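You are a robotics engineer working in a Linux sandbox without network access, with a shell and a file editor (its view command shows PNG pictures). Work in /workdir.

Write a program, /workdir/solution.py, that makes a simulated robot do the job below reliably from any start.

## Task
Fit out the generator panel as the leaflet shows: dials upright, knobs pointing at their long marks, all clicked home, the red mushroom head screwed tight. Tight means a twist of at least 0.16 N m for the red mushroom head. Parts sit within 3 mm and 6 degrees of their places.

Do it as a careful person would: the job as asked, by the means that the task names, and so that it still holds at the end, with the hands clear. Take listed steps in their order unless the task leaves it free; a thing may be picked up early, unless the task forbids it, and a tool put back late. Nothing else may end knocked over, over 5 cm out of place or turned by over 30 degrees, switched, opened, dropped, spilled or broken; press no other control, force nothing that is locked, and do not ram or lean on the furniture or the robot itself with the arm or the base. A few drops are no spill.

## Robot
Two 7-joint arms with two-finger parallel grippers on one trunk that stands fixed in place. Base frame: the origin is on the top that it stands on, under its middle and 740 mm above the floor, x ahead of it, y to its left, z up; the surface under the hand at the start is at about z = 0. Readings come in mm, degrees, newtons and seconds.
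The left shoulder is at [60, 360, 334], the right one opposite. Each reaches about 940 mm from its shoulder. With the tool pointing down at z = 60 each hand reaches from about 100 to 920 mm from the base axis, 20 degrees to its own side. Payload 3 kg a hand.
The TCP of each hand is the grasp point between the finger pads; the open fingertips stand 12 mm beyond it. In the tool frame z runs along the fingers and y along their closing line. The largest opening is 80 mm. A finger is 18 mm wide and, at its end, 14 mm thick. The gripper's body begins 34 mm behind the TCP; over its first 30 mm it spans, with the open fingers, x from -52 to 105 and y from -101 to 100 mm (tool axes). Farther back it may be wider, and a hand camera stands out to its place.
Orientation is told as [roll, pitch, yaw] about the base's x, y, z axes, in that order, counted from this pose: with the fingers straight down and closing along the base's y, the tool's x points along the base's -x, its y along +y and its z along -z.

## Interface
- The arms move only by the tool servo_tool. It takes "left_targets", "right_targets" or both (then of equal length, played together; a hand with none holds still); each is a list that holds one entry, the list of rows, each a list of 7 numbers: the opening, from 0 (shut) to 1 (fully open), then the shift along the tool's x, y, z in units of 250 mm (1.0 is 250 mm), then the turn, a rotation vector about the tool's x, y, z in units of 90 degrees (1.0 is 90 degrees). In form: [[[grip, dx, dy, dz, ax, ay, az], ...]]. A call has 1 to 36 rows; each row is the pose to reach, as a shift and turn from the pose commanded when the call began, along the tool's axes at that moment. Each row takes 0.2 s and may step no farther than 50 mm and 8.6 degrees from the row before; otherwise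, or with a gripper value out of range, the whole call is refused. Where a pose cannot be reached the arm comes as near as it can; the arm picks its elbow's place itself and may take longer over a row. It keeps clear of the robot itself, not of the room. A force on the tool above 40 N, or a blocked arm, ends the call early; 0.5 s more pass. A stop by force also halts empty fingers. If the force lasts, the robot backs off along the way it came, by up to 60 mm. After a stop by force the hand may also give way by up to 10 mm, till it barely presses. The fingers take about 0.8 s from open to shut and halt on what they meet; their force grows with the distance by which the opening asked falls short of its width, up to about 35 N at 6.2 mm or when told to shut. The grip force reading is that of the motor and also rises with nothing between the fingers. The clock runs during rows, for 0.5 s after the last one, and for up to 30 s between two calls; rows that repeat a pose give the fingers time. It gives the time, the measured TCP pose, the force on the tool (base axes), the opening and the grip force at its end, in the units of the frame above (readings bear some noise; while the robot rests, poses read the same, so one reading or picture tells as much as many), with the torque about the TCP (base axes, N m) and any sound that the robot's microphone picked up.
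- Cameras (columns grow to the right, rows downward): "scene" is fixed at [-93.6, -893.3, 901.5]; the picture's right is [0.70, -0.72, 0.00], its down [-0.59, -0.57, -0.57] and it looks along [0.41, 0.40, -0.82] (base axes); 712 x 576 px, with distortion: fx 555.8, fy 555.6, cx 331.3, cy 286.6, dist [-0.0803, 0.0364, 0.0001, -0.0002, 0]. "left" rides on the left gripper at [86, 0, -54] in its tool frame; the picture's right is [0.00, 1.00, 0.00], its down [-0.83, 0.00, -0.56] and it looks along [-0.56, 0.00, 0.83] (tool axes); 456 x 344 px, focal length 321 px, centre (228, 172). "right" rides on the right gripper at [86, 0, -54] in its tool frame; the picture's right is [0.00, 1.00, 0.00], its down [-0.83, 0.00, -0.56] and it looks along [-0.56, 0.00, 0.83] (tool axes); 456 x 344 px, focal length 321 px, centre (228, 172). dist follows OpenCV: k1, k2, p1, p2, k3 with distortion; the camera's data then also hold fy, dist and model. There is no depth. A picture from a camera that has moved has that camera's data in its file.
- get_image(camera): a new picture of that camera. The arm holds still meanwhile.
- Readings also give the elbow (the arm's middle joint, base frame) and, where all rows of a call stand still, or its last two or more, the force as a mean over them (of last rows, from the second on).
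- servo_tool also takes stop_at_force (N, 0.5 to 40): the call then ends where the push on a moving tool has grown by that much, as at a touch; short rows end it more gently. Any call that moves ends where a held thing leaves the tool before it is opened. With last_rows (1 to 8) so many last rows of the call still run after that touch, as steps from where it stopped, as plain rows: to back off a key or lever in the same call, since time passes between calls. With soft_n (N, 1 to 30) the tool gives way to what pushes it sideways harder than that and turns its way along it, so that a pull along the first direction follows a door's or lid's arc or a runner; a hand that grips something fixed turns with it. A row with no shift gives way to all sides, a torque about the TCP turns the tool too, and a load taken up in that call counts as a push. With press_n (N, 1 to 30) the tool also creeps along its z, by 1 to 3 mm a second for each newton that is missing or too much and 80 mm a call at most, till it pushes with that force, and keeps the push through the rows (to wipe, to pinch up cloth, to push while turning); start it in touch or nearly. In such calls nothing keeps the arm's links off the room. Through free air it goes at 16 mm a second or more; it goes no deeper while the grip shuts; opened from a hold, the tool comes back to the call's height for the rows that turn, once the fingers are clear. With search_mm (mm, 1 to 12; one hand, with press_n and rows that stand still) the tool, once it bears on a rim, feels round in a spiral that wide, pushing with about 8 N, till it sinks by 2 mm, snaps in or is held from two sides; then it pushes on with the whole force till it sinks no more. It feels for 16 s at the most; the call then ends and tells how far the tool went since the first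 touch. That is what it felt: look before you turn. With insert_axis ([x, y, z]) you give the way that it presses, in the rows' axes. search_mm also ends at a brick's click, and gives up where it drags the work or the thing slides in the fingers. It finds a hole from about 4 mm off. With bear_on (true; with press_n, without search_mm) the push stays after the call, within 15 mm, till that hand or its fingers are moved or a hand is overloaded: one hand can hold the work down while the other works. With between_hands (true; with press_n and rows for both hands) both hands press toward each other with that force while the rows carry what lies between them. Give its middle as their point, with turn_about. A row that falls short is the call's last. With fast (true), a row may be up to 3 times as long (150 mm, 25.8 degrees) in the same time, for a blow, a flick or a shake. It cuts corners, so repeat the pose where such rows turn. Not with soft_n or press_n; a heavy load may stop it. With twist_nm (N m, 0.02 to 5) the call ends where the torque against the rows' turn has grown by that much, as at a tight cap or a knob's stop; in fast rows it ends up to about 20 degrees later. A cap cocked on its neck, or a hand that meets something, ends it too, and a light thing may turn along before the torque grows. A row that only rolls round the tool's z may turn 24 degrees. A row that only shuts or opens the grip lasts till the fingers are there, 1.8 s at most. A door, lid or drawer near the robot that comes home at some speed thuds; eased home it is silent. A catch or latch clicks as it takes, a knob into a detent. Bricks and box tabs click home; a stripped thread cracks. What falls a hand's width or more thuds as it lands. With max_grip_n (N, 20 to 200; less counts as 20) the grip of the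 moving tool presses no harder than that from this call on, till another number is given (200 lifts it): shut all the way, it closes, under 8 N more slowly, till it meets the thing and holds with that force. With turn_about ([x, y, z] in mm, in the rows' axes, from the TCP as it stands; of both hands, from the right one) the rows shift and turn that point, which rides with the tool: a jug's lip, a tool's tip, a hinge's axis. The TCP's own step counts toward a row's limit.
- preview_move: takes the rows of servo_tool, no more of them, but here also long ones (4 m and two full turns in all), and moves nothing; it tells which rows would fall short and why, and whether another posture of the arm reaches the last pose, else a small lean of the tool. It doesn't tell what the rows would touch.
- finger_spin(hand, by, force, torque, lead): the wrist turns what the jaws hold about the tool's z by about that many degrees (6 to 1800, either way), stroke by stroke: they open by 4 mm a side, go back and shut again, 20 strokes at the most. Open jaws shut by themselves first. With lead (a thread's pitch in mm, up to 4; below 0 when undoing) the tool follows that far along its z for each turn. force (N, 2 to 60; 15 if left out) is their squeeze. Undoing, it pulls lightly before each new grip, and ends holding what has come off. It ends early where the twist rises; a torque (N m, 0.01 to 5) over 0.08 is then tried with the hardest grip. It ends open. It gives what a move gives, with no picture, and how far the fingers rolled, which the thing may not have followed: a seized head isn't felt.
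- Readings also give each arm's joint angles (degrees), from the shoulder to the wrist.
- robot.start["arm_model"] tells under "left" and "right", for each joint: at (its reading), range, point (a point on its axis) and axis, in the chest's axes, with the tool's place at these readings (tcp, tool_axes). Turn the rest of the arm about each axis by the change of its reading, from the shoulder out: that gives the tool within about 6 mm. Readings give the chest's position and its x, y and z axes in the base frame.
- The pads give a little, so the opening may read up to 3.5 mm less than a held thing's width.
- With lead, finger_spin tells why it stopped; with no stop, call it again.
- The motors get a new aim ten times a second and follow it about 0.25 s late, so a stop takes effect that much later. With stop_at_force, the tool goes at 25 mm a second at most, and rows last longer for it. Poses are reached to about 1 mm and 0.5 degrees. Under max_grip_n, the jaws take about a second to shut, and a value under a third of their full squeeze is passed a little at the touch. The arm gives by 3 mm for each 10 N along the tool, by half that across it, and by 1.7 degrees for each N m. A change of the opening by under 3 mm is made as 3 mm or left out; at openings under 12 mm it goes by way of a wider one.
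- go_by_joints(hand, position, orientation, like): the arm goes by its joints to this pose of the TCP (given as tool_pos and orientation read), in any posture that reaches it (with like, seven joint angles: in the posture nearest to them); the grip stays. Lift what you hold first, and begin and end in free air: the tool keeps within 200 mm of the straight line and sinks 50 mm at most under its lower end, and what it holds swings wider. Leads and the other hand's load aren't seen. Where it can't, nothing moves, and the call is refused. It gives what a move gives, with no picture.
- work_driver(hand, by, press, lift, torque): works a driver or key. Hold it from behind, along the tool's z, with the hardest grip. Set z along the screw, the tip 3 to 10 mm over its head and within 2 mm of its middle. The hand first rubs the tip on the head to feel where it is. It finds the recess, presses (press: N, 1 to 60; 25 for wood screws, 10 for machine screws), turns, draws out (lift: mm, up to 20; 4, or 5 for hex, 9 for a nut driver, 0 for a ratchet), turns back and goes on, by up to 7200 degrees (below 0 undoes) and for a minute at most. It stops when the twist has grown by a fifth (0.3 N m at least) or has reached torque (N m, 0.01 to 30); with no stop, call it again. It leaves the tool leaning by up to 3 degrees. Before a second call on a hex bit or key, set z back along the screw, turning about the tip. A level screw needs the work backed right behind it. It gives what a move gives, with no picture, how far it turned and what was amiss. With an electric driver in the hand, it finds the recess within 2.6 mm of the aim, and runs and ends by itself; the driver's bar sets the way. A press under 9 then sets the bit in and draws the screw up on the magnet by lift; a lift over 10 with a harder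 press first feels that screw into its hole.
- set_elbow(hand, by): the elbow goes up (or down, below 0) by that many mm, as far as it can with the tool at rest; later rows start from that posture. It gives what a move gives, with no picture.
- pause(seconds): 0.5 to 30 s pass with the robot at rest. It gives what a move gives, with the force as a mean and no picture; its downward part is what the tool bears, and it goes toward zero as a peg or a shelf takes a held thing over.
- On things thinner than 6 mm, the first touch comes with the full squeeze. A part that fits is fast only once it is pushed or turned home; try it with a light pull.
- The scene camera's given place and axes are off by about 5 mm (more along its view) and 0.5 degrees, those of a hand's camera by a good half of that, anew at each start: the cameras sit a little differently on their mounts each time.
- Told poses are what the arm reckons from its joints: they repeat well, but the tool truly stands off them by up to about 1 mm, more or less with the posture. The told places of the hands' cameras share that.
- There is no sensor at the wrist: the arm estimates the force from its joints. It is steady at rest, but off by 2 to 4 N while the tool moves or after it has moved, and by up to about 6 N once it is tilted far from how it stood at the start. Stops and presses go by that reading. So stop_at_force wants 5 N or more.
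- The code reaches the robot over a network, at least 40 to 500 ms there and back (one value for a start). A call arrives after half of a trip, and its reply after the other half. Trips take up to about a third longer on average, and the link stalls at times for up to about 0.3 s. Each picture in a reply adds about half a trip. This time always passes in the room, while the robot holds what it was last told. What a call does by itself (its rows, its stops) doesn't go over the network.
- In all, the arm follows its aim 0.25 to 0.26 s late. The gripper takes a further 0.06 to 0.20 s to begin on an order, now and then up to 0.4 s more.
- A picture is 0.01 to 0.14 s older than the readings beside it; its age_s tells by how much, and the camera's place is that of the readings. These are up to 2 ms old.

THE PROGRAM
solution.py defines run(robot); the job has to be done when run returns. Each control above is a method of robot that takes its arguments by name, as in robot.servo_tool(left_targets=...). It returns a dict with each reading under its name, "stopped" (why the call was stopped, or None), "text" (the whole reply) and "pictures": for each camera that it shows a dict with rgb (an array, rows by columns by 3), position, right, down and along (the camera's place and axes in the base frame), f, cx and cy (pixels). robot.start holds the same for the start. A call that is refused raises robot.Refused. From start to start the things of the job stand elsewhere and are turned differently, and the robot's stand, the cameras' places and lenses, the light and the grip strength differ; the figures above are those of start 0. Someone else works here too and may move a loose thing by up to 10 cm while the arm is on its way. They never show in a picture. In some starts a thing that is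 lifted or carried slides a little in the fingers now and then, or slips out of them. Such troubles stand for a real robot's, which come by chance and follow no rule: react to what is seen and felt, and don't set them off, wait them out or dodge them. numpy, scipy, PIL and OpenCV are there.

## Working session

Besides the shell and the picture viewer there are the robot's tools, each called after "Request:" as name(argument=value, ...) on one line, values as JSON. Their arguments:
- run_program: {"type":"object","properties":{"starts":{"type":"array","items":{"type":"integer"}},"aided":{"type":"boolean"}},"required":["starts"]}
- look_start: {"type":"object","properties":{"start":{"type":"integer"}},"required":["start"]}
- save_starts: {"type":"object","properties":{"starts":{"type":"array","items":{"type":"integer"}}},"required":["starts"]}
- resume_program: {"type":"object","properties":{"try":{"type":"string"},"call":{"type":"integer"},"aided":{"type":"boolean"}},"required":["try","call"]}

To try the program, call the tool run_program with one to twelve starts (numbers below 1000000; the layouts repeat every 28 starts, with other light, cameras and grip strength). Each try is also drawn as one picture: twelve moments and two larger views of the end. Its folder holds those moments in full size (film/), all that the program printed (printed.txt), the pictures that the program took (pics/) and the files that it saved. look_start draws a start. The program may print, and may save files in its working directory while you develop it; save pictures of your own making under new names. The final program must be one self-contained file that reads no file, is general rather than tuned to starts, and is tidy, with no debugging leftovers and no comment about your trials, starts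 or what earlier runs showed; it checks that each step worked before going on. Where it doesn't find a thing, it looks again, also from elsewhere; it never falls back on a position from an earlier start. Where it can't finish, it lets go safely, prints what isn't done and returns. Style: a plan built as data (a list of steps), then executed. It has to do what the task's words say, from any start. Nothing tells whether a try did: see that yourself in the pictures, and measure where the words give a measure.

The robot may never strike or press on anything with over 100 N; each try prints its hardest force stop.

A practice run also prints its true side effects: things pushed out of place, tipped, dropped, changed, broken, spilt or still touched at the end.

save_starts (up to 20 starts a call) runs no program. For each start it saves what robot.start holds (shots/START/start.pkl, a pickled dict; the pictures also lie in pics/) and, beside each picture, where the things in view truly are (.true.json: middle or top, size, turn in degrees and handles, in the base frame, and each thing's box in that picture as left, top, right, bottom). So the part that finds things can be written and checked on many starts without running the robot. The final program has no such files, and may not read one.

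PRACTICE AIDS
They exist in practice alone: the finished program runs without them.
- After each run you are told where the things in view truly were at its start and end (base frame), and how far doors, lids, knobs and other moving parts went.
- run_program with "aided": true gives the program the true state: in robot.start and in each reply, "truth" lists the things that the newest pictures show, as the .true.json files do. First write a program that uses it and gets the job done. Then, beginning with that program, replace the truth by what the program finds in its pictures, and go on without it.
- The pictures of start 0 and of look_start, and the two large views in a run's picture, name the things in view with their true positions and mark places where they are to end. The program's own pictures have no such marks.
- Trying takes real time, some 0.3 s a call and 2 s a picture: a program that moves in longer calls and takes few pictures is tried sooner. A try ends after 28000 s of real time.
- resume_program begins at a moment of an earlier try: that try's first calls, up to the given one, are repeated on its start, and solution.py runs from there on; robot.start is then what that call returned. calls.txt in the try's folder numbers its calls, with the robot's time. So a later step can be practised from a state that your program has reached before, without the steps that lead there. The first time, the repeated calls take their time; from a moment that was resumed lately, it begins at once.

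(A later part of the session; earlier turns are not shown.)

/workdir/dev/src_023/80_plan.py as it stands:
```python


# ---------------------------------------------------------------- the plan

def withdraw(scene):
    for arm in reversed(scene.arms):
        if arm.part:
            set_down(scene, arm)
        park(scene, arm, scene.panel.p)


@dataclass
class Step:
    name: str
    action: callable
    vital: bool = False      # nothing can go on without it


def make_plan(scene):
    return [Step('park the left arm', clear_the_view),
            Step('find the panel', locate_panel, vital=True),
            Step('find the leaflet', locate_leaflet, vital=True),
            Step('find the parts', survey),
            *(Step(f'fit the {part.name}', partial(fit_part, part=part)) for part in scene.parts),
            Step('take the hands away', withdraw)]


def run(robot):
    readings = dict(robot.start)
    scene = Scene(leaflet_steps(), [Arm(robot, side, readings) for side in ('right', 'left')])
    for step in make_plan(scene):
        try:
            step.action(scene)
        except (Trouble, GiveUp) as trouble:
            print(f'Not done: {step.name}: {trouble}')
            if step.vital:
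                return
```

```bash
cd /workdir; cat src/10_head.py src/20_shapes.py src/40_reach.py
```

```text
"""Fits out the generator panel as its leaflet shows.

Lengths are in mm and angles in degrees, in the robot's base frame unless said otherwise.
"""
import re
from contextlib import suppress
from copy import copy
from dataclasses import dataclass, field, replace
from functools import lru_cache, partial
from itertools import product

import cv2
import numpy as np
from scipy.optimize import least_squares
from scipy.spatial.transform import Rotation

UP = np.array([0.0, 0.0, 1.0])


# ---------------------------------------------------------------- poses

def turn(axis, degrees):
    return Rotation.from_euler(axis, degrees, degrees=True).as_matrix()


def angle_of(rotation):
    return np.degrees(Rotation.from_matrix(rotation).magnitude())


def wrapped(degrees, period=360):
    return (degrees + period / 2) % period - period / 2


@dataclass(frozen=True)
class Pose:
    p: np.ndarray
    R: np.ndarray

    @staticmethod
    def upright(x, y, z=0.0, yaw=0.0):
        return Pose(np.array([x, y, z], float), turn('z', yaw))

    def __mul__(self, other):
        return Pose(self.p + self.R @ other.p, self.R @ other.R)

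    def __call__(self, points):
        return self.p + np.asarray(points) @ self.R.T

    def inverse(self):
        return Pose(-self.R.T @ self.p, self.R.T)

    def shifted(self, shift):
        return Pose(self.p + shift, self.R)

    def at_height(self, z):
        return Pose(np.array([self.p[0], self.p[1], z]), self.R)

    def nudged(self, change, about=None):
        """The pose after a shift, change[:3], and a turn about a point, change[3:]."""
        about = self.p if about is None else about
        rotation = Rotation.from_rotvec(change[3:], degrees=True).as_matrix()
        return Pose(about + change[:3] + rotation @ (self.p - about), rotation @ self.R)

    @property
    def yaw(self):
        return np.degrees(np.arctan2(-self.R[0, 1], self.R[1, 1]))

    @property
    def tilt(self):
        return np.degrees(np.arccos(np.clip(self.R[2, 2], -1, 1)))


# ---------------------------------------------------------------- what the things look like

# Colours, with the brightness of the panel's top as 1, and between which factors the light may scale them.
COLOURS = {
    'table': ((0.85, 0.85, 0.85), 0.65, 1.25), 'panel': ((0.92, 1.0, 0.965), 0.6, 1.15),
    'label': ((0.33, 0.33, 0.33), 0.5, 4.0), 'hole': ((0.1, 0.11, 0.1), 0.2, 6.0),
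    'body': ((0.25, 0.25, 0.25), 0.3, 1.7), 'chrome': ((0.7, 0.7, 0.7), 0.4, 2.2),
    'dial': ((1.3, 1.3, 1.3), 0.88, 1.2), 'strip': ((0.4, 0.4, 0.4), 0.6, 1.6),
    'pointer': ((1.2, 1.2, 1.2), 0.6, 1.2), 'paper': ((1.2, 1.2, 1.2), 0.8, 1.2),
    'black': ((0.33, 0.33, 0.34), 0.5, 1.65), 'grey': ((0.7, 0.72, 0.75), 0.6, 1.2),
    'white': ((1.25, 1.25, 1.25), 0.82, 1.2), 'yellow': ((1.2, 1.0, 0.3), 0.45, 1.3),
    'green': ((0.35, 0.85, 0.48), 0.45, 1.4), 'blue': ((0.31, 0.5, 1.02), 0.5, 1.3),
    'red': ((1.03, 0.31, 0.3), 0.45, 1.3), 'navy': ((0.35, 0.49, 0.82), 0.5, 1.3),
}
CODE = {name: code for code, name in enumerate(COLOURS)}
PALETTE = np.array([colour for colour, _, _ in COLOURS.values()], np.float32)
UNKNOWN = 255


# A shape is a list of convex pieces from the foot up: (colour, lower outline, upper outline).
# Once a part is mounted, its x axis points to the panel's far edge.

def circle(width, z, x=0.0, y=0.0):
    a = np.linspace(0, 2 * np.pi, 32, endpoint=False)
    return np.c_[x + width / 2 * np.cos(a), y + width / 2 * np.sin(a), np.full(len(a), z)]


def oblong(length, width, z, x=0.0, y=0.0):
    return np.array([x, y, z]) + np.array([[1, 1, 0], [-1, 1, 0], [-1, -1, 0], [1, -1, 0]]) * [length / 2, width / 2, 0]


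def square(width, z):
    return oblong(width, width, z)


def stack(outline, colour, *levels):
    """The pieces between successive (width, height) levels."""
    return [(colour, outline(*low), outline(*high)) for low, high in zip(levels, levels[1:])]


def decal(colour, outline):
    return [(colour, outline, outline)]


def corners_of(shape):
    return np.vstack([outline for _, *outlines in shape for outline in outlines])


def meter(colour):
    return (stack(square, 'body', (43.6, 0), (43.6, 30)) + stack(square, colour, (47.6, 30), (47.6, 40.5))
            + decal('dial', square(39.8, 41)) + decal('strip', oblong(9.5, 39.8, 41, x=-15.15)))


def lamp(colour):
    return (stack(circle, 'body', (18, 0), (21.2, 2), (21.2, 24)) + stack(circle, 'chrome', (28.4, 24), (28.4, 28.1))
            + stack(circle, colour, (27, 28.1), (27, 35.1), (22, 36.3), (10, 37.6)))


def button(colour):
    return (stack(square, 'body', (20.8, 0), (20.8, 24)) + stack(square, 'grey', (27.3, 24), (27.3, 34.5))
            + stack(square, colour, (22, 34.5), (22, 37.2)))


def knob(colour):
    return (stack(circle, colour, (29.8, 0), (29.8, 2.9)) + stack(circle, colour, (25.7, 2.9), (24.1, 18.8))
            + decal('pointer', oblong(11.2, 2.55, 18.8, x=7.3)))


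def collar(colour):
    return stack(circle, colour, (48.2, 0), (48.2, 9)) + decal('grey', circle(22.8, 9))


def mushroom(colour):
    return (stack(circle, colour, (21.4, 0), (21.4, 10.5))
            + stack(circle, colour, (39.2, 10.5), (39.2, 21), (34, 23), (22, 25)))


@dataclass(frozen=True)
class Kind:
    """A kind of part. Heights on the part count from its foot, `entry` and `home` from the panel's top."""
    draw: callable
    size: float          # its greatest width
    height: float
    width: float         # where the fingers hold it
    finger_tips: tuple   # the height that they reach down to, and the highest at which they still hold
    square: bool
    symmetry: float      # the turn after which it looks the same; 0 if it is round
    entry: float         # where its foot meets the place
    home: float          # where its foot ends
    fastening: str
    leans: tuple         # of the hand that mounts it: the least, the best, the most
    rests: tuple         # the tilts at which it may lie once it has toppled
    steady: float        # the greatest tilt from which it is sure to fall back on its foot


METER = Kind(meter, 48, 41, 47.5, (32.5, 36), True, 360, 0, -30, 'click', (0, 14, 30), (86, 180), 20)
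LAMP = Kind(lamp, 29, 38, 27, (26.5, 30.5), False, 0, 0, -24, 'click', (0, 21, 40), (81, 180), 10)
BUTTON = Kind(button, 28, 38, 27.2, (26.5, 30.5), True, 90, 0, -24, 'click', (0, 25, 40), (82, 180), 10)
KNOB = Kind(knob, 30, 19, 24.5, (5.5, 12), False, 360, 13, 1, 'click', (0, 25, 40), (100, 180), 30)
COLLAR = Kind(collar, 48, 9, 47, (2.5, 5.5), False, 0, 24, 0, 'loose', (-10, 0, 20), (), 0)
MUSHROOM = Kind(mushroom, 40, 26, 39, (9, 15), False, 0, 24, 15, 'thread', (0, 0, 0), (50, 90, 180), 20)


@dataclass(eq=False)
class Part:
    name: str
    kind: Kind
    colour: str
    place: tuple         # on the panel's top, from its middle: toward the far edge, toward the left
    pose: Pose = None    # where it is believed to be
    tilt: float = 0.0    # at which it last lay on the table
    lost: bool = False   # whether it has to be looked for again
    mounted: bool = False
    shape: list = field(init=False)

    def __post_init__(self):
        self.shape = self.kind.draw(self.colour)

    @property
    def middle(self):
        return np.array([0, 0, self.kind.height / 2])

    @property
    def spot(self):
        """The point of the table under its middle."""
        return self.pose(self.middle) * [1, 1, 0]

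    def lying(self, tilt):
        """Its pose with its middle over the origin, its head tilted toward x and its lowest point on the table."""
        tilted = Pose(np.zeros(3), turn('y', tilt))
        return tilted.shifted(-np.array([tilted(self.middle)[0], 0, tilted(corners_of(self.shape))[:, 2].min()]))


def leaflet_steps():
    """The job, in the order of the leaflet's steps."""
    return [
        Part('black meter', METER, 'black', (60, 108)),
        Part('grey meter', METER, 'grey', (60, 34)),
        Part('white meter', METER, 'white', (60, -40)),
        Part('yellow collar', COLLAR, 'yellow', STUD_PLACE),
        Part('red mushroom head', MUSHROOM, 'red', STUD_PLACE),
        Part('white lamp', LAMP, 'white', (-5, 116)),
        Part('yellow lamp', LAMP, 'yellow', (-5, 58)),
        Part('green lamp', LAMP, 'green', (-5, 0)),
        Part('blue lamp', LAMP, 'blue', (-5, -58)),
        Part('red lamp', LAMP, 'red', (-5, -116)),
        Part('green button', BUTTON, 'green', (-62, 116)),
        Part('red button', BUTTON, 'red', (-62, 58)),
        Part('black button', BUTTON, 'black', (-62, 0)),
        Part('black knob', KNOB, 'black', (-62, -58)),
        Part('blue knob', KNOB, 'navy', (-62, -116)),
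    ]


# The panel, from the middle of its top.
PANEL_HEIGHT = 50.0
STUD_PLACE = (60, -112)
PANEL_BOX = [('body', oblong(200, 300, -PANEL_HEIGHT), oblong(200, 300, 0))] + decal('panel', oblong(200, 300, 0))
PANEL_PRINT = sum(
    [decal('hole', oblong(45, 45, 0, 60, y)) + decal('label', oblong(9.5, 48, 0.5, 29.3, y)) for y in (108, 34, -40)]
    + [decal('hole', circle(22.3, 0, -5, y)) + decal('label', oblong(9.5, 48, 0.5, -26.3, y))
       + decal('label', oblong(9.5, 48, 0.5, -84.4, y)) for y in (116, 58, 0, -58, -116)]
    + [decal('hole', oblong(22.3, 22.3, 0, -62, y)) for y in (116, 58, 0)], [])
PANEL_LUGS = [('chrome', oblong(26, 24, -PANEL_HEIGHT, 0, y), oblong(26, 24, 8 - PANEL_HEIGHT, 0, y)) for y in (-161, 161)]
SHAFT = stack(circle, 'chrome', (6, 0), (6, 13))
STUD = stack(circle, 'body', (21.6, 0), (21.6, 13.3), (17, 15.3)) + stack(circle, 'chrome', (8.2, 15.3), (8.2, 23))

# The leaflet's sheet, from the middle of its lower edge: x runs up its slope.
LEAFLET_SLOPE = 60.0
LEAFLET_SHEET = decal('paper', oblong(305, 420, 0, 152.5))
LEAFLET_PRINT = decal('table', oblong(325, 440, 0, 152.5)) + LEAFLET_SHEET + sum(
    (decal(colour, oblong(length, width, 0, x, y)) for colour, x, y, length, width in (
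        ('table', 290, 70, 18, 265), ('strip', 230, 135, 60, 100), ('table', 220, 0, 50, 70),
        ('table', 210, -108, 45, 80), ('table', 122, 160, 45, 80), ('table', 130, 0, 50, 80),
        ('table', 130, -133, 50, 80), ('table', 45, 155, 62, 95), ('strip', 52, 0, 62, 100),
        ('strip', 48, -133, 68, 105))), [])



# ---------------------------------------------------------------- the robot's shape and reach

TOOL_DOWN = np.diag([-1.0, 1.0, -1.0])
FULL_OPENING = 80.0
HOVER = 160.0            # the height at which the hands travel
APPROACH = 55.0          # the last stretch to a grasp, which is straight down
FACING = 20.0            # the bearing in which the right arm waits, which turns its wide shoulder out of the left one's way
CAMERA = Pose(np.array([86.0, 0, -54]), turn('y', -34.2))     # in the tool's axes, looking along its z


def tool_pose(position, yaw, lean, roll=0.0):
    """With no yaw the camera is on the robot's side of the hand; a lean then points the fingers at the robot."""
    return Pose(np.array(position, float), turn('ZXY', (yaw, roll, lean)) @ TOOL_DOWN)


def block(x, y, z):
    return [('body', *(oblong(x[1] - x[0], y[1] - y[0], level, np.mean(x), np.mean(y)) for level in z))]


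def fingers(opening):
    """The fingers' shape, in the tool's axes."""
    return sum((block((-half, half), sorted([side * opening / 2, side * (opening / 2 + thick)]), z)
                for side in (-1, 1) for half, thick, z in ((9, 14, (-6, 12)), (10, 20, (-14, -6)), (11, 27, (-34, -14)))),
               [])


HAND = (block((-17, 17), (-102, 102), (-100, -34)) + block((-21, 21), (-65, 65), (-100, -34))
        + block((-28, 28), (-45, 45), (-100, -60)) + block((-52, -20), (-17, 17), (-80, -44))
        + block((86, 102), (-13, 13), (-82, -47)) + block((76, 109), (-13, 13), (-73, -56))
        + block((28, 76), (-4, 4), (-95, -70)) + block((-42, 42), (-42, 42), (-170, -107)))


def skin(shape, gap=6.0):
    """Points all over the sides and the ends of a shape's pieces."""
    points = []
    for _, low, high in shape:
        corners = np.vstack([low, high])
        ticks = [np.linspace(a, b, int(np.ceil((b - a) / gap)) + 1) for a, b in zip(corners.min(0), corners.max(0))]
        grid = np.stack(np.meshgrid(*ticks), -1).reshape(-1, 3)
        points.append(grid[(np.isclose(grid, corners.min(0)) | np.isclose(grid, corners.max(0))).any(1)])
    return np.vstack(points)


HAND_SKIN = skin(HAND)


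class Chain:
    """An arm's kinematics, for many postures at once."""

    def __init__(self, start, side):
        model = start['arm_model'][side]
        chest = Pose(np.array(start['chest position'], float), np.array(start['chest axes'], float).T)
        self.at, (self.low, self.high) = np.array(model['at']), np.array(model['range']).T
        self.points, axes = chest(model['point']), model['axis'] @ chest.R.T
        self.axes = axes / np.linalg.norm(axes, axis=1, keepdims=True)
        self.tool = Pose(chest(model['tcp']), Rotation.from_matrix(chest.R @ np.transpose(model['tool_axes'])).as_matrix())
        self.shoulder, self.base = self.points[0], self.points[0] * [1, 1, 0]
        self.way = np.sign(self.axes[0, 2])

    def forward(self, joints):
        """The tool's positions and axes, and a point and the axis of every joint."""
        R, shift, points, axes = np.tile(np.eye(3), (len(joints), 1, 1)), 0, [], []
        for point, axis, change in zip(self.points, self.axes, (joints - self.at).T):
            points.append(R @ point + shift)
            axes.append(R @ axis)
            R = R @ Rotation.from_rotvec(change[:, None] * axis, degrees=True).as_matrix()
            shift = points[-1] - R @ point
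        return R @ self.tool.p + shift, R @ self.tool.R, np.stack(points, 1), np.stack(axes, 1)

    def bearing(self, positions):
        return np.degrees(np.arctan2(*(positions - self.base)[..., 1::-1].T))

    def above(self, positions):
        """Where the hand hovers over these positions: near its base it has to draw back as it rises."""
        outward = (positions - self.base) * [1, 1, 0]
        distance = np.linalg.norm(outward, axis=-1, keepdims=True)
        raised = positions + UP * np.maximum(HOVER - positions[..., 2:], 0)
        return raised + outward / distance * 0.4 * np.maximum(260 - distance, 0)

    def inverse(self, positions, R, joints=None):
        """Joints that reach these poses with the elbow up, and how many degrees they leave to the nearest limit."""
        if joints is None:
            bearing, yaw = self.bearing(positions), np.degrees(np.arctan2(-R[:, 0, 1], R[:, 1, 1]))
            joints = np.tile([0.0, 0, 0, 140, 0, 50, 0], (len(R), 1))
            joints[:, 0], joints[:, 6] = self.way * bearing, self.way * (bearing - yaw)
        joints, free = joints.copy(), [0, 1, 3, 4, 5, 6]
        for _ in range(20):
            tool, axes_now, points, axes = self.forward(joints)
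            miss = np.c_[positions - tool, 200 * Rotation.from_matrix(R @ axes_now.transpose(0, 2, 1)).as_rotvec()]
            J = np.concatenate([np.cross(axes, tool[:, None] - points), 200 * axes], 2)[:, free]
            step = np.degrees(np.linalg.solve(J @ J.transpose(0, 2, 1) + 25 * np.eye(6), J @ miss[..., None])[..., 0])
            joints[:, free] += step * np.minimum(1, 25 / (abs(step).max(1, keepdims=True) + 1e-9))
        middle = (self.low + self.high) / 2
        joints = wrapped(joints - middle) + middle
        room = np.minimum(joints - self.low, self.high - joints).min(1)
        return joints, np.where(np.linalg.norm(miss, axis=1) < 0.5, room, -1)


# ---------------------------------------------------------------- what stands in the way

class Ground:
    """How high things stand over each cell of the table."""
    CELL = 2.0
    CORNER = np.array([-200.0, -950.0])
    CELLS = (500, 750)
    MARGINS = ((3, 4.0), (6, 1.0), (9, 0.0))     # a gap in mm, and the cost of having no wider one

    def __init__(self, things, clutter, shoulder):
        self.shoulder = shoulder + np.outer(np.linspace(-75, 75, 7), turn('z', FACING)[:, 1])
        self.height = clutter * np.float32(30)
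        for shape, pose in things:
            for _, low, high in shape:
                corners = pose(np.vstack([low, high]))
                hull = cv2.convexHull(self.cells(corners)[:, ::-1].astype(np.int32))
                left, top, width, length = cv2.boundingRect(hull)
                window = self.height[top:top + length, left:left + width]
                piece = cv2.fillConvexPoly(np.zeros_like(window), hull - (left, top), float(corners[:, 2].max()))
                np.maximum(window, piece, out=window)
        self.grown = {}

    @classmethod
    def cells(cls, points):
        return np.clip(np.round((points[..., :2] - cls.CORNER) / cls.CELL).astype(int), 0, np.subtract(cls.CELLS, 1))

    @classmethod
    def middles(cls):
        return np.dstack([np.indices(cls.CELLS).transpose(1, 2, 0) * cls.CELL + cls.CORNER, np.zeros(cls.CELLS)])

    def gap(self, points, margin):
        """How far points are above whatever stands within `margin` of them."""
        if margin not in self.grown:
            self.grown[margin] = cv2.dilate(self.height, disc(2 * margin / self.CELL + 1))
        cells = self.cells(points)
        return points[..., 2] - self.grown[margin][cells[..., 0], cells[..., 1]]

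    def hand_clear(self, positions, R, opening, margin):
        """For which of these poses the hand keeps `margin` off things, as their indices."""
        clear = np.arange(len(R))
        for points, least in ((HAND_SKIN[::9], margin * 0.8), (skin(fingers(opening), 4.0), 1), (HAND_SKIN, margin * 0.8)):
            placed = positions[clear, None] + points @ R[clear].transpose(0, 2, 1)
            clear = clear[self.gap(placed, margin).min(1) > least]
        return clear

    def hand_cost(self, positions, R, opening):
        """What it costs that the hand, posed so, comes close to things; infinite where it comes too close."""
        cost, clear = np.full(len(R), np.inf), np.arange(len(R))
        for margin, price in self.MARGINS:
            clear = clear[self.hand_clear(positions[clear], R[clear], opening, margin)]
            cost[clear] = price
        return cost

    def arm_clear(self, chain, joints):
        """Whether the forearm and the wrist, which bulges along its axis, keep off things and off the waiting arm."""
        _, _, points, axes = chain.forward(joints)
        forearm = np.stack([points[:, 4] + share * (points[:, 3] - points[:, 4]) for share in np.linspace(0, 0.4, 5)], 1)
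        links = np.hstack([forearm, points[:, 4:7:2].mean(1, keepdims=True)])
        bulge = np.hstack([forearm[:, :3] + side * axes[:, 5:6] for side in (-78, 78)])
        apart = np.linalg.norm(bulge[:, :, None] - self.shoulder, axis=-1).min((1, 2))
        return (self.gap(links, 58).min(1) > 58) & (apart > 120)


def reach_costs(chain, ground, poses, opening, from_above=True):
    """What each pose costs an arm, which as a rule comes down to it from above; infinite where it cannot."""
    positions, R = np.array([pose.p for pose in poses]), np.array([pose.R for pose in poses])
    cost = np.concatenate([ground.hand_cost(positions[k:k + 500], R[k:k + 500], opening) for k in range(0, len(R), 500)])
    clear = np.isfinite(cost)
    if clear.any():
        positions, R = positions[clear], R[clear]
        higher = [positions + UP * np.clip(HOVER - positions[:, 2:], 0, APPROACH), chain.above(positions)]
        joints, room, twist = None, np.inf, 0
        for level in [positions] + higher * from_above:
            joints, room_here = chain.inverse(level, R, joints)
            room = np.minimum(room, np.where(ground.arm_clear(chain, joints), room_here, 0))
            twist = np.maximum(twist, abs(joints[:, 4]))
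        cost[clear] += np.where(room > 1, (twist / 40) ** 2 + 4 / np.maximum(room, 1), np.inf)
    return cost
```

```bash
cd /workdir; cat src/50_arm.py src/55_scene.py
```

```text
# ---------------------------------------------------------------- moving an arm

class Trouble(Exception):
    """Something did not go as planned."""


class Refusal(Trouble):
    """The robot would not do a move."""


class GiveUp(Exception):
    """A step cannot be finished."""


class Arm:
    """One arm with its hand and camera. `readings` holds the robot's latest reply, which the arms share."""

    def __init__(self, robot, side, readings):
        self.robot, self.side, self.readings = robot, side, readings
        self.chain = Chain(robot.start, side)
        self.asked = min(self.opening, FULL_OPENING)
        self.mount, self.white, self.calibrated = np.zeros(6), 160.0, False
        self.part, self.held = None, None     # what the hand holds, and its pose in the tool's axes
        self.failures = []                    # tool poses that the arm did not get to

    @property
    def pose(self):
        R = turn('xyz', self.readings[self.side + '_orientation']) @ TOOL_DOWN
        return Pose(np.array(self.readings[self.side + '_tool_pos'], float), R)

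    @property
    def opening(self):
        return self.readings[self.side + '_gripper_width']

    @property
    def joints(self):
        return np.array(self.readings[self.side + '_joint angles'], float)

    @property
    def force(self):
        return np.array(self.readings[self.side + '_contact_force'], float)

    def call(self, control, **arguments):
        try:
            reply = getattr(self.robot, control)(**arguments)
        except self.robot.Refused as refusal:
            raise Refusal(f'{control} was refused: {refusal}') from None
        self.readings.update(reply)
        return reply

    def rows(self, poses, step):
        """The rows that take the tool through these poses along straight lines, `step` mm a row."""
        changes = [np.zeros(6)]
        for pose in poses:
            change = self.pose.inverse() * pose
            goal = np.r_[change.p, Rotation.from_matrix(change.R).as_rotvec(degrees=True)]
            distance, angle = np.linalg.norm((goal - changes[-1]).reshape(2, 3), axis=1)
            count = int(np.clip(np.ceil(max(distance / step, angle / 7)), 1, 34 // len(poses)))
            changes += list(np.linspace(changes[-1], goal, count + 1)[1:])
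        return [[self.asked / FULL_OPENING, *(change / np.repeat([250, 90], 3)).tolist()] for change in changes[1:]]

    def play(self, rows, **options):
        return self.call('servo_tool', **{self.side + '_targets': [rows]}, **options)

    def move(self, *poses, step=25.0, rest=0, **options):
        rows = self.rows(poses, step)
        return self.play(rows + rows[-1:] * rest, **options)

    def roll(self, degrees, **options):
        """Turns the tool about its own axis."""
        count = int(np.ceil(abs(degrees) / 18))
        return self.play([[self.asked / FULL_OPENING, 0, 0, 0, 0, 0, degrees * (k + 1) / count / 90] for k in range(count)],
                         **options)

    def off(self, pose):
        """How far the tool is from a pose, in mm and degrees."""
        return np.linalg.norm(self.pose.p - pose.p), angle_of(self.pose.R.T @ pose.R)

    def arrive(self, pose, **options):
        """Moves through what should be free air."""
        reply = self.move(pose, **options)
        distance, angle = self.off(pose)
        if reply['stopped'] or distance > 4 or angle > 3:
            raise Trouble(f'the {self.side} hand stopped {distance:.0f} mm short: {reply["stopped"]}')

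    def can_reach(self, pose):
        reply = self.call('preview_move', **{self.side + '_targets': [self.rows([pose], 25)]})
        return 'every row is in reach' in reply['text']

    def costs(self, ground, poses, opening, from_above=True):
        """What each of these tool poses costs: dear near one where the arm has failed, barred where it has twice."""
        blame = np.zeros(len(poses))
        for failure in self.failures:
            apart = np.linalg.norm([pose.p - failure.p for pose in poses], axis=1)
            turned = np.degrees(Rotation.from_matrix([failure.R.T @ pose.R for pose in poses]).magnitude())
            blame += np.exp(-(apart / 50) ** 2 - (turned / 18) ** 2)
        return reach_costs(self.chain, ground, poses, opening, from_above) + np.where(blame < 1.3, 25 * blame, np.inf)

    def joints_for(self, pose):
        joints, room = self.chain.inverse(pose.p[None], pose.R[None])
        if room[0] < 0:
            raise Trouble(f'the {self.side} arm cannot reach {pose.p.round()}')
        return joints[0]

    def room_to_roll(self, pose):
        return self.chain.high[6] - self.joints_for(pose)[6]

    def swing(self, pose):
        """Goes to a pose by the joints, which keeps the arm in the posture that was planned."""
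        reply = self.call('go_by_joints', hand=self.side, position=pose.p.tolist(), like=self.joints_for(pose).tolist(),
                          orientation=Rotation.from_matrix(pose.R @ TOOL_DOWN).as_euler('xyz', degrees=True).tolist())
        distance, angle = self.off(pose)
        if reply['stopped'] or distance > 6 or angle > 4:
            raise Trouble(f'the {self.side} arm stopped {distance:.0f} mm short: {reply["stopped"]}')

    def rise(self):
        """Straight up from among the things, then on to the travelling height."""
        if self.pose.p[2] < HOVER - 10:
            self.move(self.pose.shifted(UP * min(APPROACH, HOVER - self.pose.p[2])),
                      Pose(self.chain.above(self.pose.p), self.pose.R), step=18)

    def set_opening(self, opening):
        if abs(opening - self.asked) > 1:
            self.asked = float(min(opening, FULL_OPENING))
            self.move(self.pose)

    def holds(self, part):
        return -4 < self.opening - part.kind.width < 7

    def look(self):
        return View(self.call('get_image', camera=self.side)['pictures'][self.side], self.mount, self.white)


# ---------------------------------------------------------------- what is known of the table

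ARM_FOOT = stack(circle, 'body', (180, 0), (130, 140), (130, 400))
ARM_KEEP_OUT = stack(circle, 'body', (200, 0), (200, 146)) + stack(circle, 'body', (130, 146), (130, 420))
MAST = stack(circle, 'body', (130, 0), (130, 900))
LEAFLET_STAND = sum((block((x, 200), (-213, 213), (0, min(266, (x + 5) * 1.73))) for x in range(-3, 156, 4)), [])


class Scene:
    def __init__(self, parts, arms):
        self.parts, self.arms = parts, arms
        self.panel = self.leaflet = None
        self.bare = np.zeros(Ground.CELLS, bool)        # seen as bare table
        self.clutter = np.zeros(Ground.CELLS, bool)     # seen under something that is not part of the job
        self.table = []                                 # points that are sure to be on the table

    def home(self, part, panel=None):
        """The pose in which a part is to end."""
        return (panel or self.panel) * Pose.upright(*part.place, part.kind.home)

    def ahead(self, part):
        """The scene as it will be when a part's turn comes."""
        later, count = copy(self), self.parts.index(part)
        later.parts = [replace(done, pose=self.home(done), mounted=True) for done in self.parts[:count]] + self.parts[count:]
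        return later

    def loose(self):
        held = [arm.part for arm in self.arms]
        return [part for part in self.parts if not part.mounted and part not in held]

    def placed(self, parts):
        return [(part.shape, part.pose) for part in parts if part.pose is not None]

    def on_panel(self, without=None):
        """The stud, the shafts and what has been mounted, but for the place of one part."""
        posts = [(SHAFT if part.kind is KNOB else STUD, self.panel * Pose.upright(*part.place)) for part in self.parts
                 if part.kind in (KNOB, COLLAR) and (without is None or part.place != without.place)]
        return posts + [([piece for piece in part.shape if piece[2][0, 2] + part.kind.home > 0], part.pose)
                        for part in self.parts if part.mounted and part is not without]

    def ground(self, without=None, ignoring=()):
        """What the hands have to keep clear of while they handle one part."""
        things = [(ARM_KEEP_OUT, Pose.upright(*arm.chain.base)) for arm in self.arms] + [(MAST, Pose.upright(0, 0))]
        if self.panel is not None:
            things += [(PANEL_BOX + PANEL_LUGS, self.panel)] + self.on_panel(without)
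        if self.leaflet is not None:
            things.append((LEAFLET_STAND, Pose.upright(*self.leaflet.p, self.leaflet.yaw)))
        things += self.placed(part for part in self.loose() if part is not without and part not in ignoring)
        return Ground(things, self.clutter & ~self.bare, self.arms[0].chain.shoulder)

    def in_the_way(self, view, arm):
        """The pixels where the hand, its load, or what stands on the panel may hide the panel's top."""
        things = [(fingers(arm.opening), arm.pose)] + self.on_panel()
        return cover(view, things + ([(arm.part.shape, arm.pose * arm.held)] if arm.part else []), 5)

    def search(self, view, arm):
        """Prepares a search for the loose parts in a picture."""
        expected = paint(np.zeros(view.size[::-1], np.uint8), view, PANEL_LUGS, self.panel, UNKNOWN)
        paint(expected, view, PANEL_BOX, self.panel)
        paint(expected, view, PANEL_BOX[1:], self.panel, UNKNOWN)
        others = [(ARM_FOOT[:1], Pose.upright(*each.chain.base)) for each in self.arms]
        others += [(stack(circle, 'body', (130, 0), (130, 120)), Pose.upright(0, 0)), (LEAFLET_SHEET, self.leaflet)]
        expected[cover(view, others, 3) | self.in_the_way(view, arm)] = UNKNOWN
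        return Search(view, expected)

    def chart(self, search):
        """Notes where a picture shows bare table, and where clutter."""
        pixels = search.view.project(Ground.middles()).astype(np.float32)
        for cells, shown in ((self.bare, search.bare), (self.clutter, search.clutter)):
            cells |= cv2.remap(shown.astype(np.uint8), pixels[..., 0], pixels[..., 1], cv2.INTER_NEAREST) > 0

    def review(self, search):
        """Brings the loose parts' poses up to date from one picture; gives the parts that it shows."""
        known = [search.refined(search.match(part, part.pose, 5)) for part in self.loose() if part.pose is not None]
        known = [sighting for sighting in known if sighting.seen > 0.6 and sighting.convinces(0.5)]
        search.rule_out((sighting.part.shape, sighting.pose) for sighting in known)
        others = [part for part in self.loose() if part not in [sighting.part for sighting in known]]
        moved = [sighting for part in others for sighting in search.standing(part) + (search.toppled(part) if part.lost else [])
                 if sighting.seen > 0.9 and sighting.convinces(1.2)
                 and (part.lost or part.pose is None or np.linalg.norm(sighting.pose.p - part.pose.p) < 130)]
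        shown = known + share_out(moved)
        for sighting in shown:
            if sighting.seen > 0.8:
                part = sighting.part
                part.pose, part.tilt, part.lost = sighting.pose, round(sighting.pose.tilt), False
        return [sighting.part for sighting in shown]

    def free_spots(self, part, count):
        """Bare places on the table, well clear of everything, where the right arm grasps at ease."""
        hull = cv2.convexHull(Ground.cells(np.array(self.table))[:, ::-1].astype(np.int32))
        free = (cv2.fillConvexPoly(np.zeros(Ground.CELLS, np.uint8), hull, 1) > 0) & (self.ground(part).height == 0)
        room = cv2.distanceTransform(free.astype(np.uint8), cv2.DIST_L2, 5) * Ground.CELL - part.kind.size / 2
        seen = cv2.blur(self.bare.astype(np.float32), (25, 25))
        middles = Ground.middles()
        distance = np.linalg.norm(middles - self.arms[0].chain.base, axis=2)
        room[np.linalg.norm(middles - part.pose.p, axis=2) < 70] = 0
        merit = np.where((room > 15) & (seen > 0.8), np.minimum(room, 80) - 0.5 * abs(distance - 380), -np.inf)
        spots = []
        while len(spots) < count and np.isfinite(merit.max()):
            spots.append(middles[np.unravel_index(merit.argmax(), merit.shape)])
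            merit[np.linalg.norm(middles - spots[-1], axis=2) < 60] = -np.inf
        return spots


# ---------------------------------------------------------------- choosing grasps

YAW_STEP = 7.5
YAWS = np.arange(0, 360, YAW_STEP)
LEANS = np.arange(-25.0, 60.1, 5)
RELAY_COST = {'right': 9.0, 'left': 11.0}


@dataclass(frozen=True)
class Manner:
    """How a grasp departs from the plain one. The part comes partly into line with the fingers as they shut."""
    roll: float = 0.0
    skew: float = 0.0
    lift: float = 0.0

    @property
    def cost(self):
        return abs(self.roll) / 5 + abs(self.skew) / 8 + abs(self.lift) / 3

    def opening(self, kind):
        return kind.width * (1 + np.sin(np.radians(abs(self.skew)))) + 9 + abs(self.roll) / 4

    def suits(self, kind):
        tip = kind.finger_tips[0] + self.lift + kind.width / 2 * np.sin(np.radians(abs(self.roll)))
        return tip <= kind.finger_tips[1] and (kind.square or not self.skew)


PLAIN = Manner()
MANNERS = sorted((Manner(roll, skew, lift) for roll in (0, 8, -8, 14, -14) for skew in (0, 15, -15)
                  for lift in (0, -2, 3)), key=lambda manner: manner.cost)


@dataclass
class Grasp:
    cost: float
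    arm: Arm = None
    tool: Pose = None        # in the part's axes, before the fingers shut
    held: Pose = None        # the part in the tool's axes, once they have
    opening: float = 0.0
    direct: bool = False     # whether the part goes on to the panel in this grasp


def tip_depth(lean):
    """How far the fingers reach below the TCP."""
    return 12 * np.cos(np.radians(lean)) + 9 * abs(np.sin(np.radians(lean)))


def tool_on(kind, yaw, lean, manner=PLAIN):
    """The tool's pose in the axes of an upright part."""
    return tool_pose([0, 0, kind.finger_tips[0] + tip_depth(lean) + manner.lift], yaw + manner.skew, lean, manner.roll)


@lru_cache(maxsize=None)
def tools_on(kind, manner, any_yaw):
    usable = np.flatnonzero((YAWS % 90 == 0) | any_yaw)
    return usable, [tool_on(kind, YAWS[k], lean, manner) for k in usable for lean in LEANS]


def grasp_costs(arm, ground, kind, pose, manner=PLAIN, any_yaw=False):
    """The costs of all grasps of an upright part at this pose, by yaw and lean."""
    usable, tools = tools_on(kind, manner, any_yaw or not kind.square)
    cost = np.full((len(YAWS), len(LEANS)), np.inf)
    cost[usable] = arm.costs(ground, [pose * tool for tool in tools], manner.opening(kind)).reshape(len(usable), -1)
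    return cost


def alike(kind):
    """The turns about its axis that leave a part looking the same."""
    return np.arange(0, 360, kind.symmetry or YAW_STEP)


def mounting_costs(scene, ground, part):
    """What it costs to mount a part with each grasp, turned as suits that grasp best."""
    least, best, most = part.kind.leans
    cost = grasp_costs(scene.arms[0], ground, part.kind, scene.home(part))
    cost = np.min([np.roll(cost, int(round(yaw / YAW_STEP)), 0) for yaw in alike(part.kind)], 0)
    return cost + np.where((LEANS >= least) & (LEANS <= most), ((LEANS - best) / 12) ** 2, np.inf)


def awkwardness(scene, part, spot, yaws):
    """How ill a part, set down at a spot with these yaws, stands for the right arm to mount it from there."""
    chain, home = scene.arms[0].chain, scene.home(part)
    ideal = home.yaw + chain.bearing(spot) - chain.bearing(home.p)
    return np.minimum((wrapped(yaws - ideal, 90 if part.kind.square else part.kind.symmetry or 1) / 25) ** 2, 8)


def relay_costs(scene, ground, arm, part):
    """What it costs an arm to set a part down in a better place with each grasp."""
    cost = np.full((len(YAWS), len(LEANS)), np.inf)
    for spot in scene.free_spots(part, 3):
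        there = grasp_costs(arm, ground, part.kind, Pose.upright(*spot), any_yaw=True)
        for k, extra in enumerate(awkwardness(scene, part, spot, YAWS)):
            cost = np.minimum(cost, np.roll(there, -k, 0) + extra)
    return cost + RELAY_COST[arm.side] + (LEANS / 35) ** 2


def landings(scene, part, count, yaws):
    """Poses in which a part may be let go on the table, and their costs. One that has toppled is turned up by steps."""
    tilts = {0: 0}
    if part.tilt:
        tilts = {tilt: tilt / 3 for tilt in range(0, part.kind.steady + 1, 10)} | {part.tilt: 30}
    if part.tilt == 180:
        tilts |= {90: 12, 105: 15}
    rests = [(part.lying(tilt), cost) for tilt, cost in tilts.items()]
    found = [(Pose.upright(*spot, yaw) * rest, cost + k + awkwardness(scene, part, spot, yaw) * (not part.tilt))
             for k, spot in enumerate(scene.free_spots(part, count)) for yaw in yaws for rest, cost in rests]
    return [pose for pose, _ in found], np.array([cost for _, cost in found])


def righting_grasp(scene, ground, part):
    """The cheapest grasp across a toppled part's head by which it can be stood up, or at least be laid down better."""
    best, opening = Grasp(np.inf), PLAIN.opening(part.kind) + 8
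    rest = part.lying(part.tilt)
    turns = [0] if part.tilt < 180 else range(0, 360, 90 if part.kind.square else 15)
    frames = [Pose.upright(*part.spot, part.pose.yaw + turned) for turned in turns]
    ends, extra = landings(scene, part, 2, YAWS[::3])
    for arm, side, lean in product(scene.arms if ends else (), (0, 180), np.arange(-35, 61, 5)):
        tool = tool_pose(rest([0, 0, part.kind.finger_tips[0] + 4]), side, lean)
        tool = tool.shifted(-6 * tool.R[:, 2])
        tool = tool.at_height(max(tool.p[2], tip_depth(lean) + 3))
        cost = arm.costs(ground, [frame * tool for frame in frames], opening) + RELAY_COST[arm.side]
        if cost.min() < best.cost:
            held = tool.inverse() * rest
            cost += np.min(arm.costs(ground, [end * held.inverse() for end in ends], opening) + extra)
            if cost.min() < best.cost:
                best = Grasp(cost.min(), arm, part.pose.inverse() * frames[cost.argmin()] * tool, held, opening)
    return best


def choose_grasp(scene, part, ignoring=(), direct=True):
    """The cheapest grasp by which a part gets on to the panel, or else to a place from which it can."""
    ground, kind = scene.ground(part, ignoring), part.kind
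    if part.tilt:
        return righting_grasp(scene, ground, part)
    best = Grasp(np.inf)

    def cheapest(arm, manner, onward, is_direct):
        if best.cost <= onward.min() + manner.cost or not manner.suits(kind):
            return best
        cost = grasp_costs(arm, ground, kind, part.pose, manner) + onward + manner.cost
        k, j = np.unravel_index(cost.argmin(), cost.shape)
        held = tool_on(kind, YAWS[k], LEANS[j], Manner(manner.roll / 2, manner.skew / 2, manner.lift)).inverse()
        found = Grasp(cost[k, j], arm, tool_on(kind, YAWS[k], LEANS[j], manner), held, manner.opening(kind), is_direct)
        return found if found.cost < best.cost else best

    if direct:
        best = cheapest(scene.arms[0], PLAIN, mounting_costs(scene, ground, part), True)
    for arm in scene.arms:
        if best.cost > RELAY_COST[arm.side]:
            onward = relay_costs(scene, ground, arm, part)
            for manner in MANNERS:
                best = cheapest(arm, manner, onward, False)
    return best
```

```bash
cd /workdir; cat src/70_handle.py src/80_plan.py; cat dev/w7.py
```

```text
# ---------------------------------------------------------------- picking up and setting down

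def go_above(scene, arm, tool):
    try:
        travel(scene, arm, Pose(arm.chain.above(tool.p), tool.R))
    except Trouble:
        arm.failures.append(tool)
        raise


def come_down(arm, tool, height):
    """From the travelling height to so far over a pose, once it is sure that the arm gets all the way there."""
    arm.arrive(tool.shifted(UP * min(max(height, APPROACH), HOVER - tool.p[2])))
    if not arm.can_reach(tool):
        arm.failures.append(tool)
        raise Trouble(f'the {arm.side} arm would fall short')
    if height < APPROACH:
        arm.arrive(tool.shifted(UP * height), step=5, rest=1, stop_at_force=10)


def pick(scene, part, grasp):
    arm = grasp.arm
    make_way(scene, arm)
    if not arm.calibrated:
        calibrate_camera(scene, arm, doubt=0.7)
    planned = part.pose * grasp.tool
    go_above(scene, arm, planned)
    arm.asked = grasp.opening
    come_down(arm, planned, APPROACH)
    if part not in scene.review(scene.search(arm.look(), arm)):
        part.lost = True
        raise Trouble(f'the {part.name} is gone from its place')
    tool = part.pose * grasp.tool
    clear = scene.ground(part).hand_clear(tool.p[None], tool.R[None], grasp.opening, margin=1)
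    if np.linalg.norm(tool.p - planned.p) > 6 or not len(clear):
        raise Trouble(f'things have shifted round the {part.name}')
    part.lost = True
    arm.arrive(tool, step=5, rest=1, stop_at_force=8)
    arm.set_opening(0)
    if not arm.holds(part):
        arm.set_opening(grasp.opening)
        raise Trouble(f'the fingers missed the {part.name}')
    miss = (tool.p - arm.pose.p) @ tool.R
    arm.part, arm.held, part.lost = part, grasp.held.shifted(miss * [1, 0, 1]), False
    arm.rise()
    check_hold(arm)


def check_hold(arm):
    """Notes where the load is, so that the search for it begins there if it has slipped out."""
    part = arm.part
    if not arm.holds(part):
        part.lost, arm.part = True, None
        raise Trouble(f'the {part.name} slipped out of the fingers')
    part.pose = arm.pose * arm.held


def cheapest_pose(scene, arm, poses, extra=0.0):
    """Of these poses for the load, the one that the arm brings it to most easily; None if there is none."""
    tools = [pose * arm.held.inverse() for pose in poses]
    cost = arm.costs(scene.ground(arm.part), tools, PLAIN.opening(arm.part.kind)) + extra if poses else [np.inf]
    return poses[np.argmin(cost)] if np.isfinite(np.min(cost)) else None


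def let_go(arm, pose):
    """Opens the fingers and leaves the load in this pose."""
    arm.part.pose, arm.part.lost = pose, bool(arm.part.tilt)
    arm.set_opening(max(arm.asked, PLAIN.opening(arm.part.kind)))
    arm.part = None
    arm.rise()


def set_down(scene, arm):
    """Stands the load on a free spot of the table, turned as suits its next grasp."""
    part = arm.part
    pose = cheapest_pose(scene, arm, *landings(scene, part, 5, YAWS))
    if pose is None:
        raise Trouble(f'there is no place to set the {part.name} down')
    tool = pose * arm.held.inverse()
    go_above(scene, arm, tool)
    check_hold(arm)
    come_down(arm, tool, 12)
    check_hold(arm)
    arm.move(tool.shifted(-3 * UP), step=1.5, stop_at_force=6)
    let_go(arm, pose)


# ---------------------------------------------------------------- mounting

STANDOFF = 12.0
FIRST_TURN = 120.0       # by which a thread is started before the fingers first let go


def panel_seen(scene, arm, view):
    """The panel as this picture has it, which takes out the arm's own small errors."""
    def posed(numbers):
        return scene.panel.nudged(np.r_[numbers[:3], 0, 0, numbers[3]], about=arm.pose.p)

    numbers, share = fit(view, PANEL_PRINT, posed, (0.3, 0.3, 0.2, 0.04), scene.in_the_way(view, arm), (6, 3, 2),
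                         finder=panel_edges)
    return posed(numbers) if share > 0.3 else scene.panel


def load_seen(arm, view):
    """How the load sits in the fingers: it may have slid down, or turned as they shut."""
    believed = arm.pose * arm.held

    def posed(numbers):
        return believed.nudged(np.r_[numbers[:3], 0, 0, numbers[3]])

    hidden = cover(view, [(fingers(arm.opening), arm.pose)], 3)
    numbers, share = fit(view, arm.part.shape, posed, (0.5, 0.5, 1, 5), hidden, (5, 3, 2, 1.5))
    return arm.held * Pose.upright(0, 0, 0, numbers[3] / 2 if share > 0.35 else 0)


def line_up(scene, arm, spin):
    """Brings the load over its place, by sight; gives the tool's pose with the load home."""
    check_hold(arm)
    view = arm.look()
    panel = panel_seen(scene, arm, view)
    if arm.part.kind is KNOB:
        arm.held = load_seen(arm, view)
    tool = scene.home(arm.part, panel) * spin * arm.held.inverse()
    for _ in range(2):
        arm.move(tool.at_height(arm.pose.p[2] - 2), step=3, rest=1)
        if np.linalg.norm((arm.pose.p - tool.p)[:2]) < 0.7:
            break
    return tool


def short_of(arm, tool):
    return arm.pose.p[2] - tool.p[2]


def press(arm, tool, height, step, force):
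    """Moves straight down to so far over a pose, or until the push has grown by `force`."""
    return arm.move(tool.shifted(UP * height), step=step, stop_at_force=force)


def feel_in(arm, tool, force):
    """Feels round for the opening from the rim that the load has caught on."""
    return arm.move(arm.pose, rest=3, press_n=force, search_mm=2.5, insert_axis=(-UP @ tool.R).tolist())


def clicked(replies):
    sounds = re.findall(r'snap|pop', ' '.join(reply['text'] for reply in replies))
    return sounds[-1:] == ['snap']


def click_home(arm, tool):
    caught = (arm.part.kind.entry - arm.part.kind.home) * 0.65
    replies = [press(arm, tool, 3, 1.5, 12)]
    if short_of(arm, tool) > caught and not clicked(replies):
        replies.append(feel_in(arm, tool, 12))
        tool = arm.pose.at_height(tool.p[2])
        if short_of(arm, tool) > caught and not clicked(replies):
            return False
    for force in (22, 30):
        if not clicked(replies):
            replies.append(press(arm, tool, -10, 0.7, force))
        if not clicked(replies):
            arm.move(arm.pose.shifted(3 * UP))
    return clicked(replies)


def lay_on(arm, tool):
    press(arm, tool, -2, 1.5, 8)
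    return short_of(arm, tool) < 10


def start_thread(arm, tool):
    """Turns the load on to the stud's thread, and tries with a light pull that it has taken."""
    for by_feel in (False, True):
        press(arm, tool, 0, 1.0, 7)
        if by_feel:
            feel_in(arm, tool, 7)
        arm.roll(FIRST_TURN, press_n=6)
        arm.move(arm.pose.shifted(arm.force * [0.15, 0.15, 0]))
        if arm.move(arm.pose.shifted(5 * UP), step=0.7, stop_at_force=7)['stopped']:
            return True
    return False


def screw_on(arm, tool):
    if not start_thread(arm, tool):
        return False
    for _ in range(6):
        reply = arm.call('finger_spin', hand=arm.side, by=1500, lead=1.25, force=20, torque=0.4)
        if 'torque' in (reply['stopped'] or '') and abs(reply['fingers rolled']) <= 3:
            arm.asked = arm.opening
            return True
    return False


FASTENINGS = {'click': click_home, 'loose': lay_on, 'thread': screw_on}


def mount(scene, arm):
    """Fits the load to the panel; gives False if it cannot get there in this grasp."""
    part = arm.part
    kind, home = part.kind, scene.home(part)
    poses = [home * Pose.upright(0, 0, 0, yaw) for yaw in alike(kind)]
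    if kind.fastening == 'thread':
        poses = [pose for pose in poses if arm.room_to_roll(pose * arm.held.inverse()) > FIRST_TURN + 20]
    pose = cheapest_pose(scene, arm, poses)
    if pose is None:
        return False
    spin, tool = home.inverse() * pose, pose * arm.held.inverse()
    go_above(scene, arm, tool)
    check_hold(arm)
    come_down(arm, tool, kind.entry - kind.home + STANDOFF)
    for _ in range(3):
        tool = line_up(scene, arm, spin)
        if FASTENINGS[kind.fastening](arm, tool):
            part.mounted = True
            let_go(arm, pose)
            return True
        over = tool.shifted(UP * (kind.entry - kind.home + STANDOFF))
        arm.move(arm.pose.at_height(over.p[2]), over, step=4)
    return False


# ---------------------------------------------------------------- making room

SWEEP = 100.0


def plan_sweep(scene, part, broom):
    """The tool's way by which the left hand pushes a part out of a narrow place with the flat side of a meter.

    The hand comes in over the place where it will end and passes back over the part.
    """
    left, ground = scene.arms[1], scene.ground(part, ignoring=[broom])
    back = part.kind.size * 0.7 + broom.kind.size / 2 + 4
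    load, ways = skin(broom.shape), []
    for yaw, sign, tilt, aside in product(range(0, 360, 10), (1, -1), range(-25, 26, 5), (0, 8, -8)):
        frame = Pose.upright(*part.spot, yaw)
        ahead = sign * frame.R[:, 1]
        poses = [(frame * broom.lying(tilt)).shifted(frame.R[:, 0] * aside + ahead * along + 8 * UP)
                 for along in np.linspace(-back, SWEEP - back, 4)]
        track = np.vstack([part.pose(corners_of(part.shape)) * [1, 1, 0] + ahead * along for along in range(10, 101, 10)])
        if ground.gap(track, 1).min() == 0 and min(ground.gap(pose(load), 1).min() for pose in poses) > 2:
            tools = [pose * tool_on(broom.kind, 0, 0) for pose in poses]
            ways.append([tool.shifted(UP * part.kind.height) for tool in tools[::-3]] + tools)
    if not ways:
        return None
    cost = left.costs(ground, sum(ways, []), broom.kind.width, from_above=False).reshape(len(ways), -1).max(1)
    cost += left.costs(ground, [way[-1] for way in ways], broom.kind.width)
    cost -= np.linalg.norm([way[-1].p - scene.arms[0].chain.base for way in ways], axis=1) / 10
    return ways[cost.argmin()] if np.isfinite(cost.min()) else None


def broom_grasp(scene, broom):
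    left, kind = scene.arms[1], broom.kind
    tools = [tool_on(kind, yaw, 0) for yaw in range(0, 360, 90)]
    cost = left.costs(scene.ground(broom), [broom.pose * tool for tool in tools], PLAIN.opening(kind))
    tool = tools[cost.argmin()]
    return Grasp(cost.min(), left, tool, tool.inverse(), PLAIN.opening(kind)) if np.isfinite(cost.min()) else None


def sweep(scene, arm, part, way):
    go_above(scene, arm, way[-1])
    check_hold(arm)
    try:
        arm.arrive(way[0])
        arm.arrive(way[1], step=8, stop_at_force=10)
        part.lost = True
        arm.arrive(way[2], step=4, stop_at_force=8)
        arm.arrive(way[-1], step=4, stop_at_force=10)
    except Trouble:
        arm.failures.append(way[2])
        arm.move(arm.pose.at_height(way[0].p[2]), way[0], step=10)
        raise
    finally:
        part.pose = part.pose.shifted((arm.pose.p - way[2].p) * [0.8, 0.8, 0])


def make_room(scene, part):
    """For a part that no hand gets at: takes up a neighbour that is in the way, or else pushes the part out."""
    others = [other for other in scene.loose() if other is not part and other.pose is not None]
    for other in others:
        if np.linalg.norm(other.spot - part.spot) < 130 and choose_grasp(scene, part, ignoring=[other]).arm:
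            grasp = choose_grasp(scene, other, direct=False)
            if grasp.arm:
                return pick(scene, other, grasp)
    for broom in others:
        grasp = broom.kind is METER and not broom.tilt and broom_grasp(scene, broom)
        way = grasp and plan_sweep(scene, part, broom)
        if way:
            pick(scene, broom, grasp)
            return sweep(scene, grasp.arm, part, way)
    raise GiveUp(f'no hand can get at the {part.name}')


# ---------------------------------------------------------------- the steps

def persist(scene, part, attempt):
    """Makes attempts at a part, each from whatever state the last one has left, till one says that it is done."""
    for _ in range(14):
        try:
            empty_hands(scene)
            for other in scene.loose():
                if other.lost and other is not part:
                    with suppress(GiveUp):
                        locate(scene, other)
            if part.lost or part.pose is None:
                locate(scene, part)
            if attempt(scene, part):
                return
        except Trouble as trouble:
            print(f'{part.name}: {trouble}')
    raise GiveUp('too many attempts have failed')


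def empty_hands(scene):
    for arm in scene.arms:
        if arm.part:
            set_down(scene, arm)


def try_to_fit(scene, part):
    grasp = choose_grasp(scene, part)
    if not grasp.arm:
        return make_room(scene, part)
    pick(scene, part, grasp)
    return grasp.direct and mount(scene, grasp.arm)


def try_to_free(scene, part):
    if choose_grasp(scene.ahead(part), part, ignoring=scene.loose()).arm:
        return True
    grasp = choose_grasp(scene, part, direct=False)
    return pick(scene, part, grasp) if grasp.arm else make_room(scene, part)


def fit_part(scene, part):
    persist(scene, part, try_to_fit)


def free_hemmed_in(scene):
    """Moves the parts that no hand would get at in their turn, while there is room and a meter to push them with."""
    for part in scene.loose():
        if part.pose is not None and part.kind is not METER:
            persist(scene, part, try_to_free)


# ---------------------------------------------------------------- the plan

def withdraw(scene):
    empty_hands(scene)
    for arm in scene.arms:
        make_way(scene, arm)


@dataclass
class Step:
    name: str
    action: callable
    vital: bool = False      # nothing can go on without it


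def make_plan(scene):
    fittings = [Step(f'fit the {part.name}', partial(fit_part, part=part)) for part in scene.parts]
    last_meter = max(k for k, part in enumerate(scene.parts) if part.kind is METER)
    return [Step('park the left arm', clear_the_view),
            Step('find the panel', locate_panel, vital=True),
            Step('find the leaflet', locate_leaflet, vital=True),
            Step('find the parts', survey),
            *fittings[:last_meter],
            Step('free the parts that are hemmed in', free_hemmed_in),
            *fittings[last_meter:],
            Step('take the hands away', withdraw)]


def run(robot):
    readings = dict(robot.start)
    scene = Scene(leaflet_steps(), [Arm(robot, side, readings) for side in ('right', 'left')])
    for step in make_plan(scene):
        try:
            step.action(scene)
        except (Trouble, GiveUp) as trouble:
            print(f'Not done: {step.name}: {trouble}')
            if step.vital:
                return
from p3 import *
def test(s,name,pos=None,n=2):
    sc=scene_of(s);part=[p for p in sc.parts if p.name==name][0]
    for p in sc.parts[:n]: p.pose=sc.home(p);p.mounted=True
    if pos: part.pose=Pose.upright(*pos)
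    t=time.time();g=choose_grasp(sc,part,direct=False);print(s,name,part.pose.p,'grasp now',g.arm and g.arm.side,'%.1fs'%(time.time()-t))
    b=sc.parts[2];t=time.time();g=broom_grasp(sc,b);w=plan_sweep(sc,part,b);print('  broom',g and g.cost,'%.1fs'%(time.time()-t))
    for x in w or []: print('    ',x.p,desc(x))
test(12,'blue knob');test(0,'blue knob',(196,-370));test(22,'black meter',(185,-350,0,20),0)
```

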